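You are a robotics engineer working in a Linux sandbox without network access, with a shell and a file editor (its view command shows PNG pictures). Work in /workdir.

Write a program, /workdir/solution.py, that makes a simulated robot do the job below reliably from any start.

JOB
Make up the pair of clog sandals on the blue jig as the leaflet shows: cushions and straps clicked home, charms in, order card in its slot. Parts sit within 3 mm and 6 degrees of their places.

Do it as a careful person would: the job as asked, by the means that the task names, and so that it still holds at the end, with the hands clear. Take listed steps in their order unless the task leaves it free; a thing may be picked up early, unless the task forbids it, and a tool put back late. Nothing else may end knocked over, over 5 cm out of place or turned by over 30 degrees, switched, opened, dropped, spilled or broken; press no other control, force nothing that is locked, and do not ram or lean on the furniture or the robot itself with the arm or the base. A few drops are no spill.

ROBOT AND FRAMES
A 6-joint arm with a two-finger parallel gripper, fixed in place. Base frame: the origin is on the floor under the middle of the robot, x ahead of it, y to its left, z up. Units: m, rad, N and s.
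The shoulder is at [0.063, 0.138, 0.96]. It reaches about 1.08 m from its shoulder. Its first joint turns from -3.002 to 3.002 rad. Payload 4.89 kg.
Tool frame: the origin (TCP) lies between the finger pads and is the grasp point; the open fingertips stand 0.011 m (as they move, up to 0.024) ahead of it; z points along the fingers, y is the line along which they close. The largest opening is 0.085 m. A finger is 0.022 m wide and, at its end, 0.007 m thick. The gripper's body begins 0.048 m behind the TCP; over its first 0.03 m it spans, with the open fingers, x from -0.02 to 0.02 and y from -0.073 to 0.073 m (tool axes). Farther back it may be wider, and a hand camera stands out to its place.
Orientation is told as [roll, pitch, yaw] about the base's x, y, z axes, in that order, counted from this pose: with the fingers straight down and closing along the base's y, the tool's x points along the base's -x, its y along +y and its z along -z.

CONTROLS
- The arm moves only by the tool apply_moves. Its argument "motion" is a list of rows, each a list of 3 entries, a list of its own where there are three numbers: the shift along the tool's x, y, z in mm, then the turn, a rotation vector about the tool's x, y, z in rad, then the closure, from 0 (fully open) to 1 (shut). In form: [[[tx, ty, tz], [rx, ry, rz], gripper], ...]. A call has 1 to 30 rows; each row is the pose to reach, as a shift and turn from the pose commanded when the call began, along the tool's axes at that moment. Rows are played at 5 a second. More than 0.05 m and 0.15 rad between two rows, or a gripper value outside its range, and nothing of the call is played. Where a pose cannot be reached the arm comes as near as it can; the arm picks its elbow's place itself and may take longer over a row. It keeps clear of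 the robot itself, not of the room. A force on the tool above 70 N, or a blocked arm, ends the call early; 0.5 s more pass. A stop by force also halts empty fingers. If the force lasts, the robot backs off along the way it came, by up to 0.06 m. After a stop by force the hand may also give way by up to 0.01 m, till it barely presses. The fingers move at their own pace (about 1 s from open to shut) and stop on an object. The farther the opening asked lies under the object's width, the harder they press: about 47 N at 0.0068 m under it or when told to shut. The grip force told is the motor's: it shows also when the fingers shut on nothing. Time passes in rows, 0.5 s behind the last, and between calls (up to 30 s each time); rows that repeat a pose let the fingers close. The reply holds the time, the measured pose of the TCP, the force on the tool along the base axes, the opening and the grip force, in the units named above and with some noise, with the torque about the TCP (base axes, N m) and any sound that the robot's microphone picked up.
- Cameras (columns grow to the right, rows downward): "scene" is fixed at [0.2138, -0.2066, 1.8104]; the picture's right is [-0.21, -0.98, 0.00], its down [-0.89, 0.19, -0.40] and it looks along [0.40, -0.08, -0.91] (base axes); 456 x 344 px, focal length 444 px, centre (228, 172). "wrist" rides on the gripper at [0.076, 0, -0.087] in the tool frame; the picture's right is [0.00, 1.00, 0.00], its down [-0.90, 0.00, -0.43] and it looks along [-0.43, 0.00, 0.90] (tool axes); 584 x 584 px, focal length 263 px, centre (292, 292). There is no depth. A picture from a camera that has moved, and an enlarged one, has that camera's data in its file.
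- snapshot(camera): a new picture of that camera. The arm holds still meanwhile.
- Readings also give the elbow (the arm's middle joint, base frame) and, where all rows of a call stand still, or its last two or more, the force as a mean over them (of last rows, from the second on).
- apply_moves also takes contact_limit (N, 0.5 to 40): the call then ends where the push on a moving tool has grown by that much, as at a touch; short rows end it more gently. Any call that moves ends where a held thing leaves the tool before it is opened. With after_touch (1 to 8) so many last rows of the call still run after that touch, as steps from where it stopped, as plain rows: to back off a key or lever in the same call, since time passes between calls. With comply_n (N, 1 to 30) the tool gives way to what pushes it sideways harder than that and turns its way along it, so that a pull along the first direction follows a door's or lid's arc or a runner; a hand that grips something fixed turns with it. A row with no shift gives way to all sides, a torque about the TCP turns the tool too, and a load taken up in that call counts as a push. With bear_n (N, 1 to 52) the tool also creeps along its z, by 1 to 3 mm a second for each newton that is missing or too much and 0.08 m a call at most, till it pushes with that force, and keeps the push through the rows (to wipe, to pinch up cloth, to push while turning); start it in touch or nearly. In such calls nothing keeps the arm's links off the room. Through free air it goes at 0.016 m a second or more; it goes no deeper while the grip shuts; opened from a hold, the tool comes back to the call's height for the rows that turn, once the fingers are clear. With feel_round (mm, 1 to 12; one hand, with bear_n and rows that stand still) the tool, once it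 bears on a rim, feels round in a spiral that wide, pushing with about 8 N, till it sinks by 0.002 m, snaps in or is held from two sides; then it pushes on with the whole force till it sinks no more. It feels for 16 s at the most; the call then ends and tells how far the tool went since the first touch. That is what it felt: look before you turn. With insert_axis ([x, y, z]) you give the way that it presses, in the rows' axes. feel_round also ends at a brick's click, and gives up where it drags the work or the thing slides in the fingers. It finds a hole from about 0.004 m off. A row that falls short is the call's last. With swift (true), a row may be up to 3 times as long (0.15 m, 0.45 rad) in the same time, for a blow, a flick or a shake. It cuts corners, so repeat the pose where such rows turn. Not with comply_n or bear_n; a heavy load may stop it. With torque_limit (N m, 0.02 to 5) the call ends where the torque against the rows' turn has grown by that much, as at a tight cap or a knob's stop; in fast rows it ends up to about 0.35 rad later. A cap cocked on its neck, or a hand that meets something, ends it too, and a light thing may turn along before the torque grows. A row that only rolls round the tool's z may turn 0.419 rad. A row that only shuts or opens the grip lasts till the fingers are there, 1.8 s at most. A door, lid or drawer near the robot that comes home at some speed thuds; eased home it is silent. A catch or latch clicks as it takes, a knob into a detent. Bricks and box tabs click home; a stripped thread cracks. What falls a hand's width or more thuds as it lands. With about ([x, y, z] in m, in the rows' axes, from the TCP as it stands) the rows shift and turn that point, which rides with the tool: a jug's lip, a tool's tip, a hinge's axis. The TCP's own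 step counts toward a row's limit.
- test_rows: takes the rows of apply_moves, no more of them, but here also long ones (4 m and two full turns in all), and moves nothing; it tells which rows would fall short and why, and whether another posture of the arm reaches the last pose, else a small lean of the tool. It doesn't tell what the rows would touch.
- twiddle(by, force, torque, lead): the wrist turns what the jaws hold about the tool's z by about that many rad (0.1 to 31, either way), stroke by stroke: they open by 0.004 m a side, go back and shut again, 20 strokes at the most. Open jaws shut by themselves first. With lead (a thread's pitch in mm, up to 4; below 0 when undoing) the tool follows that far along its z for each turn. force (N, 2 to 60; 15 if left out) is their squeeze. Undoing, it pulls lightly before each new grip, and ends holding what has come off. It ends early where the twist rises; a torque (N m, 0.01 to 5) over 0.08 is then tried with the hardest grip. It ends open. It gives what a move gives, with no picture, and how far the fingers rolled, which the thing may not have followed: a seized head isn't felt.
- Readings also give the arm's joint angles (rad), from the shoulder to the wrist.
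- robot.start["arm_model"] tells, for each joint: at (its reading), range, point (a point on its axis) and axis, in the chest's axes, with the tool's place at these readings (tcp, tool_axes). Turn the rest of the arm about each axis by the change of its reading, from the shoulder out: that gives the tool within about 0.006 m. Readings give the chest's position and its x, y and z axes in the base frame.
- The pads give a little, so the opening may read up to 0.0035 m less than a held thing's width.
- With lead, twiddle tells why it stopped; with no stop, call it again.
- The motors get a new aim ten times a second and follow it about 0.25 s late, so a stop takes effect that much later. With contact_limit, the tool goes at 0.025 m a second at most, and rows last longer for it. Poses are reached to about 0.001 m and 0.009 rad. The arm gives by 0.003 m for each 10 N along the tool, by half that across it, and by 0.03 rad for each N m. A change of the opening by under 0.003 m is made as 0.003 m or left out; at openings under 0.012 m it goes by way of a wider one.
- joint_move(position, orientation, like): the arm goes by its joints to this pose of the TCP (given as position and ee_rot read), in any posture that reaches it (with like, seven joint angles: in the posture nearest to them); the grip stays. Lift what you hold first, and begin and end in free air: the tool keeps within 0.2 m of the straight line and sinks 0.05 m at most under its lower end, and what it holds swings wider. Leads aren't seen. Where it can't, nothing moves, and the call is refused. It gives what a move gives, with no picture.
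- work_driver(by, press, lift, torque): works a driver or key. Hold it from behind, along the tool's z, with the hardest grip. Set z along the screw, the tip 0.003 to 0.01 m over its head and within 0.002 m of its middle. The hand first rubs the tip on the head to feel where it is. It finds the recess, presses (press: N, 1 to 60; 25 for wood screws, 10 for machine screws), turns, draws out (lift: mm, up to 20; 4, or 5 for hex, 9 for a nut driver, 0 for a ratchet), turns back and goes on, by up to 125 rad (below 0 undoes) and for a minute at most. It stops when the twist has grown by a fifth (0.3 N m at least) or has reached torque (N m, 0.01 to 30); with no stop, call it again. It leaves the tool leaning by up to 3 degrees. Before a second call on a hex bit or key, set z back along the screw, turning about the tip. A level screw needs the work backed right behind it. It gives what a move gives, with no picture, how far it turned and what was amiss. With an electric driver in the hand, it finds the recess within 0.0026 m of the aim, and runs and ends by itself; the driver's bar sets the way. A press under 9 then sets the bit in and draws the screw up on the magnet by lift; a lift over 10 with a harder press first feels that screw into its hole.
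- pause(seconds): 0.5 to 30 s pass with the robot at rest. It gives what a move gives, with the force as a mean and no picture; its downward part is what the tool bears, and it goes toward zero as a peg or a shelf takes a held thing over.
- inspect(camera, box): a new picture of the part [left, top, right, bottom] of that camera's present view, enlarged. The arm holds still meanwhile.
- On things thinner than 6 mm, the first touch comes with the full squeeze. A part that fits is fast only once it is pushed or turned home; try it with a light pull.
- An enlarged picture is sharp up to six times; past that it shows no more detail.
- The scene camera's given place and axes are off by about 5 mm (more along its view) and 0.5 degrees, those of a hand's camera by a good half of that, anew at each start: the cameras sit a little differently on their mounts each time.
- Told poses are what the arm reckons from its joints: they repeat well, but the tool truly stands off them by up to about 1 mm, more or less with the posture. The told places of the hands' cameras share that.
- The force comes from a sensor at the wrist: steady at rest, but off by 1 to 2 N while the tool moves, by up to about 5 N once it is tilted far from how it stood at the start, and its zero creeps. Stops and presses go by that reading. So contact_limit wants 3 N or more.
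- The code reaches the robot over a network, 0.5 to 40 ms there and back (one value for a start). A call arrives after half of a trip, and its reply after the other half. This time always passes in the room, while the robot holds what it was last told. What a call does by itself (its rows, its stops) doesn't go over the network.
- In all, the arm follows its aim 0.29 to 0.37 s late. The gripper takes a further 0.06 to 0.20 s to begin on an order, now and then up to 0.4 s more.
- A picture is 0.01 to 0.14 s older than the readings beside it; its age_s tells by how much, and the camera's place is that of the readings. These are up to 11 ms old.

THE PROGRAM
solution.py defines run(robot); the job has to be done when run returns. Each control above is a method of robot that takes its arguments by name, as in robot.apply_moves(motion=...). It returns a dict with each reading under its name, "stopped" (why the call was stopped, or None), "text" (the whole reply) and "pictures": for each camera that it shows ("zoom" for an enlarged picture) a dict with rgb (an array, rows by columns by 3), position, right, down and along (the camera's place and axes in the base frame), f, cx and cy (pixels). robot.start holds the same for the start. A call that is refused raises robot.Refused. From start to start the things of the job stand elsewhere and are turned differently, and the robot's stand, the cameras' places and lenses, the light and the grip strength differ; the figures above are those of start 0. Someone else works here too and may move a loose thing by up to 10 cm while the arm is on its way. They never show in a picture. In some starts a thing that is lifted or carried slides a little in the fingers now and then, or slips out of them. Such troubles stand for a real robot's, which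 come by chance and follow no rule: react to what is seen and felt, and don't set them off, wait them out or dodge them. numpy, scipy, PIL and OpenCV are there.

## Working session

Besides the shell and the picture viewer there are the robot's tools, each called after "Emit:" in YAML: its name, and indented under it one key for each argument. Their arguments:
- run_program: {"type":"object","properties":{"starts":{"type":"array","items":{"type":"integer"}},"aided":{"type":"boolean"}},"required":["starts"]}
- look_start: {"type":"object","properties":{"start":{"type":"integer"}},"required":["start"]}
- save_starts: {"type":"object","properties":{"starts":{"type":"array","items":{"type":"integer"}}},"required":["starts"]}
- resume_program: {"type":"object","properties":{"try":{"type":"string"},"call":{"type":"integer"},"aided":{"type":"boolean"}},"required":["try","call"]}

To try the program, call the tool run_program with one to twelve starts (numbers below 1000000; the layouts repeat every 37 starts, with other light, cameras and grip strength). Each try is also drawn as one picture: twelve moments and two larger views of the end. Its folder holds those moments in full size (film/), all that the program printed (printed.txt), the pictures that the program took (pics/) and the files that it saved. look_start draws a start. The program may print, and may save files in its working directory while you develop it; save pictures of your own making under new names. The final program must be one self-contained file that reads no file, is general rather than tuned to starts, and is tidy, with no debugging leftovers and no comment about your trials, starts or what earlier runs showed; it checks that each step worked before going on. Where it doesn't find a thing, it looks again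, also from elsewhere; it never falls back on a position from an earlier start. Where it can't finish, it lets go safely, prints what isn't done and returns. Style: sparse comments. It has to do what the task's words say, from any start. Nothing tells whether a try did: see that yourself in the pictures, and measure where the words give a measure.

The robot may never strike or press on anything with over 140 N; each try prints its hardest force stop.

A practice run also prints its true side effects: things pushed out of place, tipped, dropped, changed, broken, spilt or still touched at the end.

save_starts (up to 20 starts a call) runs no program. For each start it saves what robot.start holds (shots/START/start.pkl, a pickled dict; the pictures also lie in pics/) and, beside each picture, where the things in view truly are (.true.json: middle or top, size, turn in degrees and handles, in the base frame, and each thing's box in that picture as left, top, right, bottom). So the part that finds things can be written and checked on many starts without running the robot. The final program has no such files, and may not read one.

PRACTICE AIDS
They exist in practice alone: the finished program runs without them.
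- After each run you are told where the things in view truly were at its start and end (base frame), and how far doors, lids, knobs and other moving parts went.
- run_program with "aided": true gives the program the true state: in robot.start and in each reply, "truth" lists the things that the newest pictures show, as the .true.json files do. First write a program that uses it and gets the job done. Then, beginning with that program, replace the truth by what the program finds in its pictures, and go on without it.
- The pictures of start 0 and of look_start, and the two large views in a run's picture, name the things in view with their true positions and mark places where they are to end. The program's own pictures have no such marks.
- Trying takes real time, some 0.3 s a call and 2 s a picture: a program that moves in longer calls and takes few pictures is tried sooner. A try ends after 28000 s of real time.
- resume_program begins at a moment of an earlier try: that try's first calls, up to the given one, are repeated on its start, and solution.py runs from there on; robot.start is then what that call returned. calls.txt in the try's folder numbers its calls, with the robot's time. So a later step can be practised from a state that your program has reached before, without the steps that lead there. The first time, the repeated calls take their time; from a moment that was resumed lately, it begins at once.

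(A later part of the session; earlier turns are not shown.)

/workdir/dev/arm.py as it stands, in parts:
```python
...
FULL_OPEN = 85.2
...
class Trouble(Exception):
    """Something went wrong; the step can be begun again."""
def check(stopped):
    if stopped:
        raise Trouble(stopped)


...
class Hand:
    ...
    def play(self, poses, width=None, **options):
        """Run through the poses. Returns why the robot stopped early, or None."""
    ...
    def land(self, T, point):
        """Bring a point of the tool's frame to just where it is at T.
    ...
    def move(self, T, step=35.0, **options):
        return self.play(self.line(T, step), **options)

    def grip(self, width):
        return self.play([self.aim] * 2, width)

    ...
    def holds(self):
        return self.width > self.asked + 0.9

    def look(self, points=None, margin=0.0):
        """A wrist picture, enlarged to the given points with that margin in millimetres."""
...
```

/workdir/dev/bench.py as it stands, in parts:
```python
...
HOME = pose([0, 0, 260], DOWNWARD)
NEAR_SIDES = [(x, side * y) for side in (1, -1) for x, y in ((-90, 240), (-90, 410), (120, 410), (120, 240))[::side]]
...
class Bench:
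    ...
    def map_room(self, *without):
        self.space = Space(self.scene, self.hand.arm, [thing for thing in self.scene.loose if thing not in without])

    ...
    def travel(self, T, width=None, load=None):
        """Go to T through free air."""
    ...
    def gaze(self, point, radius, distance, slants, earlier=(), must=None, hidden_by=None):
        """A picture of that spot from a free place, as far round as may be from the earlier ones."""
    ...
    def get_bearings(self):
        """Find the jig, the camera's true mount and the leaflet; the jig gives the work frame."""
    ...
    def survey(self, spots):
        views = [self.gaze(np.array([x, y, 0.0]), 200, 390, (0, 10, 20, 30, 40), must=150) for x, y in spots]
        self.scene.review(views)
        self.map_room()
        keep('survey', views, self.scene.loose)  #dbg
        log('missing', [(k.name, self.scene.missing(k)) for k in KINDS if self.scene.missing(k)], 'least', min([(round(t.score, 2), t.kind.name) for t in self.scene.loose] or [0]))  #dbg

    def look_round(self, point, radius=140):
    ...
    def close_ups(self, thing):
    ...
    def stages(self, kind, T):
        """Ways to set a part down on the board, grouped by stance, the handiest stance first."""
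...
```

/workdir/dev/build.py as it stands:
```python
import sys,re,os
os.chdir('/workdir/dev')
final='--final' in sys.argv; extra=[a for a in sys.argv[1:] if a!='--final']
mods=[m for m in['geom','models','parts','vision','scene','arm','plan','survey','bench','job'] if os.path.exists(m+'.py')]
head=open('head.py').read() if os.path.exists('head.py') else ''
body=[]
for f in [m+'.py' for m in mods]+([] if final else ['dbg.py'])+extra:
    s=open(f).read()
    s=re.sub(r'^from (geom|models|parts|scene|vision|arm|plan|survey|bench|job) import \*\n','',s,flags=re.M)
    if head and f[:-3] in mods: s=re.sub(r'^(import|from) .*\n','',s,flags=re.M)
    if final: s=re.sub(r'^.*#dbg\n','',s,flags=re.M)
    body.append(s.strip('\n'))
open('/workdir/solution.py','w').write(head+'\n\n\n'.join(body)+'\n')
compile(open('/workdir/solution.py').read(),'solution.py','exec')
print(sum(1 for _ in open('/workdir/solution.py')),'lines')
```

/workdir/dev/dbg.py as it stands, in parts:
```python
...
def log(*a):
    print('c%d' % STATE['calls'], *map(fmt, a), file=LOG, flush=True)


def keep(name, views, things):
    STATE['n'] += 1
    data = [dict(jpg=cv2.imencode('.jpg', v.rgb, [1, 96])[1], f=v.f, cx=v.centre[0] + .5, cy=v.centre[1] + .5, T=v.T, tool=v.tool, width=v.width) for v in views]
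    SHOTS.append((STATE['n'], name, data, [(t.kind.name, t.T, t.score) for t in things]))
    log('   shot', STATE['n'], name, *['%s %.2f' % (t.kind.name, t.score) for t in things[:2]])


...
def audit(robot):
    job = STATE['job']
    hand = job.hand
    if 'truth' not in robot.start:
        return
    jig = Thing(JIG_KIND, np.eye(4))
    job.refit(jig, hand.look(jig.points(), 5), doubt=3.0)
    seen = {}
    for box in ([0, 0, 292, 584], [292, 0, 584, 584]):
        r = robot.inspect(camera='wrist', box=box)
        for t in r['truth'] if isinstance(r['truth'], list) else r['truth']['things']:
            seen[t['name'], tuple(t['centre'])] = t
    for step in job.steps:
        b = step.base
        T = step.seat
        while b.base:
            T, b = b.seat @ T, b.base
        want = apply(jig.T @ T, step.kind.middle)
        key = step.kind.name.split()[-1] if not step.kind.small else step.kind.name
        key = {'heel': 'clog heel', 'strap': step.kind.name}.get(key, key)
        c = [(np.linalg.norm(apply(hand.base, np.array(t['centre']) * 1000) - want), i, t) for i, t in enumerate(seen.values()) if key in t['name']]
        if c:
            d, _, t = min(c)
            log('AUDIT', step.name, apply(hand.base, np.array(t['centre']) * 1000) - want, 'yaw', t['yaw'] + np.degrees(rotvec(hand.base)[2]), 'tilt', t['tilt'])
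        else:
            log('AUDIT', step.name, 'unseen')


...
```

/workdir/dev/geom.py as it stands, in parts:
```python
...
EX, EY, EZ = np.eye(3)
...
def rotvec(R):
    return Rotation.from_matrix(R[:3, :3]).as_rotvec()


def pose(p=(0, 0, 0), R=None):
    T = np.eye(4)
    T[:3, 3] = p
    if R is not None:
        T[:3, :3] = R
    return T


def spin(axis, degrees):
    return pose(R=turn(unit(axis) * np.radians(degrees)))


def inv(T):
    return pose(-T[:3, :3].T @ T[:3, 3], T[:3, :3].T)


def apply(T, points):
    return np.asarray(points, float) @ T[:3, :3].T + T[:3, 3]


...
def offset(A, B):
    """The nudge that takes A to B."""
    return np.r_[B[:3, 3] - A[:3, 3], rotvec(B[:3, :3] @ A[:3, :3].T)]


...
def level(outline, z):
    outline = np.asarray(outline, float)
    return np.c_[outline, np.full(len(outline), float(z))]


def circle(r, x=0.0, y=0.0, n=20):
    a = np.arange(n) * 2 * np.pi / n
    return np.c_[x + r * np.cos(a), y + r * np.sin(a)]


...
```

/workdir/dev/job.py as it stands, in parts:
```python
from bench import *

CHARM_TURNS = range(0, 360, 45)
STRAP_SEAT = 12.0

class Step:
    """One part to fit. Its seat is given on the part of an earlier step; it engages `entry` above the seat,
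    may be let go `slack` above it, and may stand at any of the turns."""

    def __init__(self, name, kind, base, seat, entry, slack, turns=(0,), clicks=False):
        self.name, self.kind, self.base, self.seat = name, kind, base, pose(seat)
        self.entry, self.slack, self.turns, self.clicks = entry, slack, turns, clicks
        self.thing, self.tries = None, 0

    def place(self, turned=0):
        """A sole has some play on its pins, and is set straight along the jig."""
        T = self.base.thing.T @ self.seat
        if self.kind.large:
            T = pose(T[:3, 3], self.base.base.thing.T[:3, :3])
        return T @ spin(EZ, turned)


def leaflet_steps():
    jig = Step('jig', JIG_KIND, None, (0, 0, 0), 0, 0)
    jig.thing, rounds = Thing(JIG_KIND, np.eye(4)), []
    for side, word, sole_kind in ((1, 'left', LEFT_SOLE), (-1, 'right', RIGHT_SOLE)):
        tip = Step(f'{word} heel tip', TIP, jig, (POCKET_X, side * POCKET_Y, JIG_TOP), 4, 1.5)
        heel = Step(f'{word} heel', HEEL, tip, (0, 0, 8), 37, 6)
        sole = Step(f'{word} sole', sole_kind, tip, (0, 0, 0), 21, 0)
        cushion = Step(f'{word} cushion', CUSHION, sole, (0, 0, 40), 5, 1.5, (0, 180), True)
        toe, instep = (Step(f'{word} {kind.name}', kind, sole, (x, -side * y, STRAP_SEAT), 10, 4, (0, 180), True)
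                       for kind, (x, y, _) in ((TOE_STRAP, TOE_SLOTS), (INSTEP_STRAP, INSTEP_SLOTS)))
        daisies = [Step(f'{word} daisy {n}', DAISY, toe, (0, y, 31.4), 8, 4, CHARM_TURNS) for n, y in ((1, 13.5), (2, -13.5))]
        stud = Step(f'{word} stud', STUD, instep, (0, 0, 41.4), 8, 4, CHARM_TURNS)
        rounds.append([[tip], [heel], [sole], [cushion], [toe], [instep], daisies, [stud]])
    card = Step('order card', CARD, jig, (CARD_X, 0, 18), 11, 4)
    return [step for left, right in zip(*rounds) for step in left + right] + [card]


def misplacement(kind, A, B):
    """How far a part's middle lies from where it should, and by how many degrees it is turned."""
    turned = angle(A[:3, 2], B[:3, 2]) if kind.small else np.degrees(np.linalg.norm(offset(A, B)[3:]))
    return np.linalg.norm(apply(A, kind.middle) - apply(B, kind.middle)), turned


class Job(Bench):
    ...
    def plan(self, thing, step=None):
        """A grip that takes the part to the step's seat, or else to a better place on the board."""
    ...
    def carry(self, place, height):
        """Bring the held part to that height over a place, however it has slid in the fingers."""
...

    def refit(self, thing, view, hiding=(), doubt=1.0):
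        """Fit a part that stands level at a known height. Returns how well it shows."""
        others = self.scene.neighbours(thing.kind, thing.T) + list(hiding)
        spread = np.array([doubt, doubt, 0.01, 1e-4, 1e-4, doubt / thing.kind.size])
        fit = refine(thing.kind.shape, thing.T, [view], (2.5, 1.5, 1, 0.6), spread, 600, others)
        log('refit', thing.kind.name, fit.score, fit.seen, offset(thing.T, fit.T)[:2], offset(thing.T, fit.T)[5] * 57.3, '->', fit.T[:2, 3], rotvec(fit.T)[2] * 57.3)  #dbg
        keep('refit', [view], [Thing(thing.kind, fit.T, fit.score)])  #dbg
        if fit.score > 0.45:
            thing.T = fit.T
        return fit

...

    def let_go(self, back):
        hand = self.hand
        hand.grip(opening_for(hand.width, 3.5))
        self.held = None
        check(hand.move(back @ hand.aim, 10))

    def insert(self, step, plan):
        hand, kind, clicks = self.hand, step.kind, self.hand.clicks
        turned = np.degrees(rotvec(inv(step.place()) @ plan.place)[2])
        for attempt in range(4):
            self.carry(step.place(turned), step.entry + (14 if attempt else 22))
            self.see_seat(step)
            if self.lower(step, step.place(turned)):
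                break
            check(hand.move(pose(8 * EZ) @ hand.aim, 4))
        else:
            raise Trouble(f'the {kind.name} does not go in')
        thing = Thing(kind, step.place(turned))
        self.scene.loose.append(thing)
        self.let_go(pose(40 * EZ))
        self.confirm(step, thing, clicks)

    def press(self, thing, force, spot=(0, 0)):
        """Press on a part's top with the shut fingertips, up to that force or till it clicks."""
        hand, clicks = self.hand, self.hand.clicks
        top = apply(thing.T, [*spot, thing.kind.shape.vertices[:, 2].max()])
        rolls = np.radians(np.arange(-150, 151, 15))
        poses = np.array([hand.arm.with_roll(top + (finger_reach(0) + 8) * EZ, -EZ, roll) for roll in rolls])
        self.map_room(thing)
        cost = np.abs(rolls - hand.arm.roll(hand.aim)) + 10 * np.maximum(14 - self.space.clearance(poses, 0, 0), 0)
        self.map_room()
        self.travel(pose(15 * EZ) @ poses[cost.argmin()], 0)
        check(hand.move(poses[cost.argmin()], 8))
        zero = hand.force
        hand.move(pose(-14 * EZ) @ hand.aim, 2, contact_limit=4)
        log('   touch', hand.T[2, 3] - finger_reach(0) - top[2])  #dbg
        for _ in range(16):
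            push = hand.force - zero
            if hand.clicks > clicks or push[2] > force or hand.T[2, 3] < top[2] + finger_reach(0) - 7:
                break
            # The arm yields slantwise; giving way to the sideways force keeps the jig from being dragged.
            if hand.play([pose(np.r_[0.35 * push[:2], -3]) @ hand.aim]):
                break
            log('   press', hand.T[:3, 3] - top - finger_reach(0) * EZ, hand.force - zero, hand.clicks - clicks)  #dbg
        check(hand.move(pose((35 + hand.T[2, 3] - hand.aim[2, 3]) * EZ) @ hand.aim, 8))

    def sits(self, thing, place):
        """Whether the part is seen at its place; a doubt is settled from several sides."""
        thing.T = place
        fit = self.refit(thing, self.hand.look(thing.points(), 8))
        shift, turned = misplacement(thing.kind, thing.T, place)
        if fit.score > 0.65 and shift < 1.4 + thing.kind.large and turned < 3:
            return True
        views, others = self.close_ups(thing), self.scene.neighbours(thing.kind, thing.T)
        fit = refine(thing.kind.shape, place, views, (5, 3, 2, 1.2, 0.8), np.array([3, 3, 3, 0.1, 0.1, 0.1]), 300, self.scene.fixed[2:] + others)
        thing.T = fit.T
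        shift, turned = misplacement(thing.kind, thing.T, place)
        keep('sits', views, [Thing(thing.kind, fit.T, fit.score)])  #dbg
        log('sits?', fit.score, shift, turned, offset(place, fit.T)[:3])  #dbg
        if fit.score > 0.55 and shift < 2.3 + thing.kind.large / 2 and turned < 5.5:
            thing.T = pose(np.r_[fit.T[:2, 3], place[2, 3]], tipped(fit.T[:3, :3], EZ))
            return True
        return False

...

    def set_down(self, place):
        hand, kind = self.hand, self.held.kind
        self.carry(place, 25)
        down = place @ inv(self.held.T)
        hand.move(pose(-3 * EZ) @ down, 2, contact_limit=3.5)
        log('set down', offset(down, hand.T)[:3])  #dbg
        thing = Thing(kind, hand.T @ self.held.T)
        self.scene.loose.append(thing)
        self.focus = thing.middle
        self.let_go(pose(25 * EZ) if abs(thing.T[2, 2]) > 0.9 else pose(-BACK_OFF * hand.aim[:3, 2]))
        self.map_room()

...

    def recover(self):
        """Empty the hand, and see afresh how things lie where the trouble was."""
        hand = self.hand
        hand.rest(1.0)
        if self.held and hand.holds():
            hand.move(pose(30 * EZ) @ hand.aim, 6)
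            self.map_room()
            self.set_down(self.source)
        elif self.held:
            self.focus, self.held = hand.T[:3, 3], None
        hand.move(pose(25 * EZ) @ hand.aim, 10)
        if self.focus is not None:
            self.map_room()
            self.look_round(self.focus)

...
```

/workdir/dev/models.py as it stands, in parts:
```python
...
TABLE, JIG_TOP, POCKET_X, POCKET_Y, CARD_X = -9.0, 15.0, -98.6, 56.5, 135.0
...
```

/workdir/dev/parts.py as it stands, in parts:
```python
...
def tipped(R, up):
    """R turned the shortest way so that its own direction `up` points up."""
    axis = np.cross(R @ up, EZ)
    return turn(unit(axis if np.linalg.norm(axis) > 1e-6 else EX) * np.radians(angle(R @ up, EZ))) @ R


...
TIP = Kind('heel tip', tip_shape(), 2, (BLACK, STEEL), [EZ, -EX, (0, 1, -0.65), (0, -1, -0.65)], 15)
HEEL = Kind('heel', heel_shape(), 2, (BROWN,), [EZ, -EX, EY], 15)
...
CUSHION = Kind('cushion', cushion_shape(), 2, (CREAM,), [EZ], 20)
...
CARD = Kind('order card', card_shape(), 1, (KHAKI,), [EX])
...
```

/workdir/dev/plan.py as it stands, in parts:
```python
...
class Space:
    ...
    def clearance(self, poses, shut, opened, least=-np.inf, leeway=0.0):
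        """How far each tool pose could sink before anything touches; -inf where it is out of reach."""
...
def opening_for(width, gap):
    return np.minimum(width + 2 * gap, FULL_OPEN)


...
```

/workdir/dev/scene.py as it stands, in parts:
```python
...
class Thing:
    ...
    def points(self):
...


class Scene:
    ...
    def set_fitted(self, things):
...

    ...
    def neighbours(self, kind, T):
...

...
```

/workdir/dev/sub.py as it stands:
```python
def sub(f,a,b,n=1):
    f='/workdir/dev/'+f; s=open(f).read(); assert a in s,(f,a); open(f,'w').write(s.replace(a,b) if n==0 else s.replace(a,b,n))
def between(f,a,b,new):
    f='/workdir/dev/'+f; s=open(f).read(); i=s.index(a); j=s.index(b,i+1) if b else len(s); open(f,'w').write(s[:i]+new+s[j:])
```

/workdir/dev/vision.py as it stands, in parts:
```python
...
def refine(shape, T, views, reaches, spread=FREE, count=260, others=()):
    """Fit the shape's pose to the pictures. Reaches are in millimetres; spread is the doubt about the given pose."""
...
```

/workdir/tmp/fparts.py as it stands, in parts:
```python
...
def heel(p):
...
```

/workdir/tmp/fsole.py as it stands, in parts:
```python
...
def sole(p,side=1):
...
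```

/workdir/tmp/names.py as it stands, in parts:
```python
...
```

```bash
cd /workdir/dev; cat > /tmp/e1.py <<'EOF'
from sub import *
between('job.py','    def refit(self','    def let_go(', '''    def refit(self, thing, views, hiding=(), doubt=1.0):
        """Fit a part that stands level at a known height. Returns how well it shows."""
        others = self.scene.neighbours(thing.kind, thing.T) + list(hiding)
        spread = np.array([doubt, doubt, 0.01, 1e-4, 1e-4, doubt / thing.kind.size])
        fit = refine(thing.kind.shape, thing.T, views, (2.5 * doubt, 1.5, 1, 0.6), spread, 600, others)
        log('refit', thing.kind.name, fit.score, fit.seen, offset(thing.T, fit.T)[:2], offset(thing.T, fit.T)[5] * 57.3, '->', fit.T[:2, 3], rotvec(fit.T)[2] * 57.3)  #dbg
        keep('refit', views, [Thing(thing.kind, fit.T, fit.score)])  #dbg
        if fit.score > 0.45:
            thing.T = fit.T
        return fit.score

    def see_seat(self, step):
        if not step.kind.large:
            around = apply(step.place(), level(circle(step.kind.size / 2 + 12, n=8), step.entry * (step.kind is not HEEL)))
            view = self.hand.look(around)
            self.refit(step.base.thing, [view], [(step.kind.shape, view.tool @ self.held.T)])

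    def lower(self, step, feel):
        """Bring the held part down into its seat, feeling round for it if told to. Returns whether it went in."""
        hand = self.hand
        seated = step.place() @ inv(self.held.T)
        short = max(0, 1.2 - self.space.clearance(seated[None], hand.width, opening_for(hand.width, 3), leeway=1)[0])
        if short > step.slack + 1.5:
            raise Trouble(f'the {step.kind.name} is held too awkwardly')
        near = pose((step.entry + 2.5) * EZ) @ seated
        if hand.move(pose(3 * EZ) @ near, 5, contact_limit=5) or hand.land(near, self.held.T[:3, 3]):
            return False
        rest = max(short, float(step.clicks))
        goal = pose((short - 1 if short > 1 else -4) * EZ) @ seated

        def is_in():
            log('   lowered', offset(seated, hand.T)[:3], 'short', short, hand.force, (hand.reply['stopped'] or '')[:60])  #dbg
            return hand.holds() and hand.T[2, 3] - seated[2, 3] < rest + min(2.5, (step.entry - rest) / 2)

        for limit in (5, 6 if step.kind is CARD or step.on_pins else 12):
            hand.move(pose((goal[2, 3] - hand.aim[2, 3]) * EZ) @ hand.aim, 1 if step.kind is CARD else 2, contact_limit=limit)
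            if is_in():
                return True
        if feel and hand.holds():
            hand.play([hand.aim] * 3, bear_n=9, feel_round=3, insert_axis=(-hand.aim[2, :3]).tolist())
            log('   felt', hand.reply['stopped'])  #dbg
            return is_in()
        return False

''')
between('job.py','    def insert(self','    def press(', '''    def insert(self, step, plan):
        hand, kind, clicks = self.hand, step.kind, self.hand.clicks
        step.turned += np.degrees(rotvec(inv(step.place()) @ plan.place)[2])
        for attempt in range(4):
            self.carry(step.place(), step.entry + (14 if attempt else 22))
            self.see_seat(step)
            if self.lower(step, attempt > 0 and not step.on_pins and kind is not CUSHION):
                break
            check(hand.move(pose(8 * EZ) @ hand.aim, 4))
        else:
            raise Trouble(f'the {kind.name} does not go in')
        thing = Thing(kind, step.place())
        self.scene.loose.append(thing)
        self.let_go(pose(40 * EZ))
        self.confirm(step, thing, clicks)

''')
between('job.py','    def sits(self','    def set_down(', '''    def sits(self, step, thing):
        """Whether the part is seen at its place; a doubt is settled from several sides."""
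        kind, place = thing.kind, step.place()
        thing.T = place
        score = self.refit(thing, [self.hand.look(thing.points(), 8)])
        shift, turned = misplacement(kind, thing.T, place)
        if score > 0.65 and shift < 1.4 + kind.large and turned < 3:
            return True
        views, others = self.close_ups(thing), self.scene.neighbours(kind, thing.T)
        fit = refine(kind.shape, place, views, (5, 3, 2, 1.2, 0.8), np.array([3, 3, 3, 0.1, 0.1, 0.1]), 300, self.scene.fixed[2:] + others)
        thing.T = fit.T
        if not kind.large:
            self.refit(step.base.thing, views, doubt=1.5)
        shift, turned = misplacement(kind, thing.T, step.place())
        keep('sits', views, [Thing(kind, fit.T, fit.score)])  #dbg
        log('sits?', fit.score, shift, turned, offset(step.place(), fit.T)[:3])  #dbg
        if fit.score > 0.55 and shift < 2.3 + kind.large / 2 and turned < 5.5:
            thing.T = pose(np.r_[fit.T[:2, 3], place[2, 3]], tipped(fit.T[:3, :3], EZ))
            return True
        return False

    def confirm(self, step, thing, clicks):
        """See that the part sits, press it home where it needs that, and count it as fitted."""
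        hand, kind = self.hand, step.kind
        self.focus = thing.middle
        if not self.sits(step, thing) and not (step.clicks and hand.clicks > clicks):
            lean = offset(step.place(), thing.T)
            if kind is CARD or np.linalg.norm(lean[:2]) > 2 or not 0 < lean[2] < step.entry - 1.5:
                raise Trouble(f'the {kind.name} does not sit in its place')
            self.press(thing, 8)
            if not self.sits(step, thing):
                raise Trouble(f'the {kind.name} does not sit in its place')
        if step.clicks:
            ends = [(12, 0), (-12, 0)] if kind is CUSHION else [(0, 17), (0, -17)]
            for spot in [(0, 0)] + ends:
                if hand.clicks == clicks:
                    self.press(thing, 55, spot)
            if hand.clicks == clicks:
                raise Trouble(f'the {kind.name} does not click')
        self.scene.loose.remove(thing)
        step.thing = thing
        self.scene.set_fitted(self.scene.fitted + [thing])
        self.map_room()
        if kind is HEEL:
            self.refit(step.base.thing, [hand.look(step.base.thing.points(), 8)])

    def recheck(self, steps):
        """Look again at those of the fitted parts that nothing holds down; one that is out of place counts as loose again."""
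        for step in steps[::-1]:
            thing = step.thing
            if thing and not step.clicks and not any(other.thing for other in step.above):
                self.gaze(thing.middle, thing.kind.size / 2 + 8, 330 if thing.kind.large else 170, (25, 35, 15))
                if not self.sits(step, thing):
                    log('UNDONE', step.name)  #dbg
                    step.thing = None
                    self.scene.set_fitted([other for other in self.scene.fitted if other is not thing])
                    self.scene.loose.append(thing)
                    self.map_room()

''')
between('job.py','    def recover(self',None, '''    def put_back(self):
        """Set the held part down where it lay, or where else its hold allows."""
        hand, held = self.hand, self.held
        hand.move(pose(30 * EZ) @ hand.aim, 6)
        self.map_room()
        places = np.array([self.source] + [place for group in self.stages(held.kind, self.source) for place in group])
        room = self.space.clearance(places @ inv(held.T), hand.width, opening_for(hand.width, 3.5), leeway=0.5)
        self.set_down(places[np.minimum(room, -2).argmax()])

    def recover(self):
        """Empty the hand, and see afresh how things lie where the trouble was."""
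        hand = self.hand
        hand.rest(1.0)
        spot = apply(hand.T, self.held.middle) if self.held else self.focus
        if self.held and hand.holds():
            self.put_back()
        elif self.held:
            self.focus, self.held = spot, None
        hand.move(pose(25 * EZ) @ hand.aim, 10)
        if self.focus is not None:
            self.map_room()
            self.look_round(self.focus)
            self.recheck([step for step in self.steps if step.thing and np.linalg.norm((step.thing.middle - spot)[:2]) < 80])

    def undone(self):
        return [step for step in self.steps if step.thing is None]

    def assemble(self):
        troubled, checked = False, False
        while self.undone() or not checked:
            step = (self.undone() or self.steps[-1:])[0]
            step.tries += 1
            if step.tries > 14:
                raise Trouble(f'the {step.name} could not be fitted')
            try:
                if troubled:
                    self.recover()
                    troubled = False
                elif step.thing:
                    self.recheck(self.steps)
                    checked = True
                else:
                    log('==', step.name, step.tries)  #dbg
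                    checked = False
                    self.attempt(step)
            except Trouble as trouble:
                log('TROUBLE', trouble)  #dbg
                troubled = True

    def withdraw(self):
        """Leave the hand empty and clear of the work."""
        hand = self.hand
        if self.held and hand.holds():
            with suppress(Trouble):
                self.put_back()
        if self.held and hand.holds():
            hand.move(pose((TABLE - hand.aim[2, 3]) * EZ) @ hand.aim, 4, contact_limit=4)
            hand.grip(opening_for(hand.width, 3.5))
        hand.move(pose(30 * EZ) @ hand.aim, 10)
        if self.space:
            self.travel(HOME, FULL_OPEN)


def run(robot):
    job = Job(robot)
    try:
        job.get_bearings()
        job.survey(NEAR_SIDES)
        job.assemble()
    except Trouble as trouble:
        print('Stopped:', trouble)
    finally:
        with suppress(Trouble):
            job.withdraw()
    names = ', '.join(step.name for step in job.undone())
    print(f'Not done: {names}' if names else 'The sandals are made up.')
''')
between('job.py','class Step:','def leaflet_steps', '''class Step:
    """One part to fit. Its seat is given on the part of an earlier step; it engages `entry` above the seat,
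    may be let go `slack` above it, and may stand at any of the turns."""

    def __init__(self, name, kind, base, seat, entry, slack, turns=(0,), clicks=False):
        self.name, self.kind, self.base, self.seat = name, kind, base, pose(seat)
        self.entry, self.slack, self.turns, self.clicks = entry, slack, turns, clicks
        self.on_pins = base is not None and base.kind is TIP
        self.thing, self.above, self.turned, self.tries = None, [], 0, 0

    def place(self, turned=None):
        """A sole has some play on its pins, and is set straight along the jig."""
        T = self.base.thing.T @ self.seat
        if self.kind.large:
            T = pose(T[:3, 3], self.base.base.thing.T[:3, :3])
        return T @ spin(EZ, self.turned if turned is None else turned)


''')
sub('job.py',"        rounds.append(","        tip.above, heel.above, sole.above = [heel], [sole], [cushion]\n        rounds.append(")
sub('job.py',"from bench import *\n","from bench import *\nfrom contextlib import suppress\n")
sub('dbg.py',"job.refit(jig, hand.look(jig.points(), 5), doubt=3.0)","job.refit(jig, [hand.look(jig.points(), 5)], doubt=1.5)")
EOF
python3 /tmp/e1.py 2>&1 || (cp /tmp/e1.py ./e1.py; python3 e1.py; rm e1.py); cd ..; python3 dev/build.py; python3 tmp/names.py
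```

```text
Traceback (most recent call last):
  File "/tmp/e1.py", line 1, in <module>
    from sub import *
ModuleNotFoundError: No module named 'sub'
2070 lines
undefined set()
unused set() set()
```

```bash
cd /workdir/dev; cat > e1.py <<'EOF'
from sub import *
sub('job.py',"step.tries > 14","step.tries > 20")
sub('job.py',"""    except Trouble as trouble:
        print('Stopped:', trouble)
    finally:
        with suppress(Trouble):
            job.withdraw()
""","""    except Exception as trouble:
        print('Stopped:', trouble)
        import traceback; traceback.print_exc(file=sys.stdout)  #dbg
    with suppress(Trouble):
        job.withdraw()
""")
EOF
python3 e1.py; rm e1.py; cd ..; python3 dev/build.py; cat > dev/rep.sh <<'EOF'
#!/bin/bash
# usage: rep.sh 017  -> short report per start
for d in /workdir/runs/$1_start*; do
  echo "## $(basename $d) calls $(tail -1 $d/log.txt | cut -d' ' -f1) $(cat $d/printed.txt | tr '\n' ' ' | cut -c1-${2:-160})"
  awk '/ == /{name=$3" "$4" "$5} /TROUBLE|UNDONE|felt/{print "   "name" | "$0} /sits\?/{print "   "name" | "$0}' $d/log.txt | cut -c1-130
done
EOF
chmod +x dev/rep.sh
```

```text
2070 lines
```

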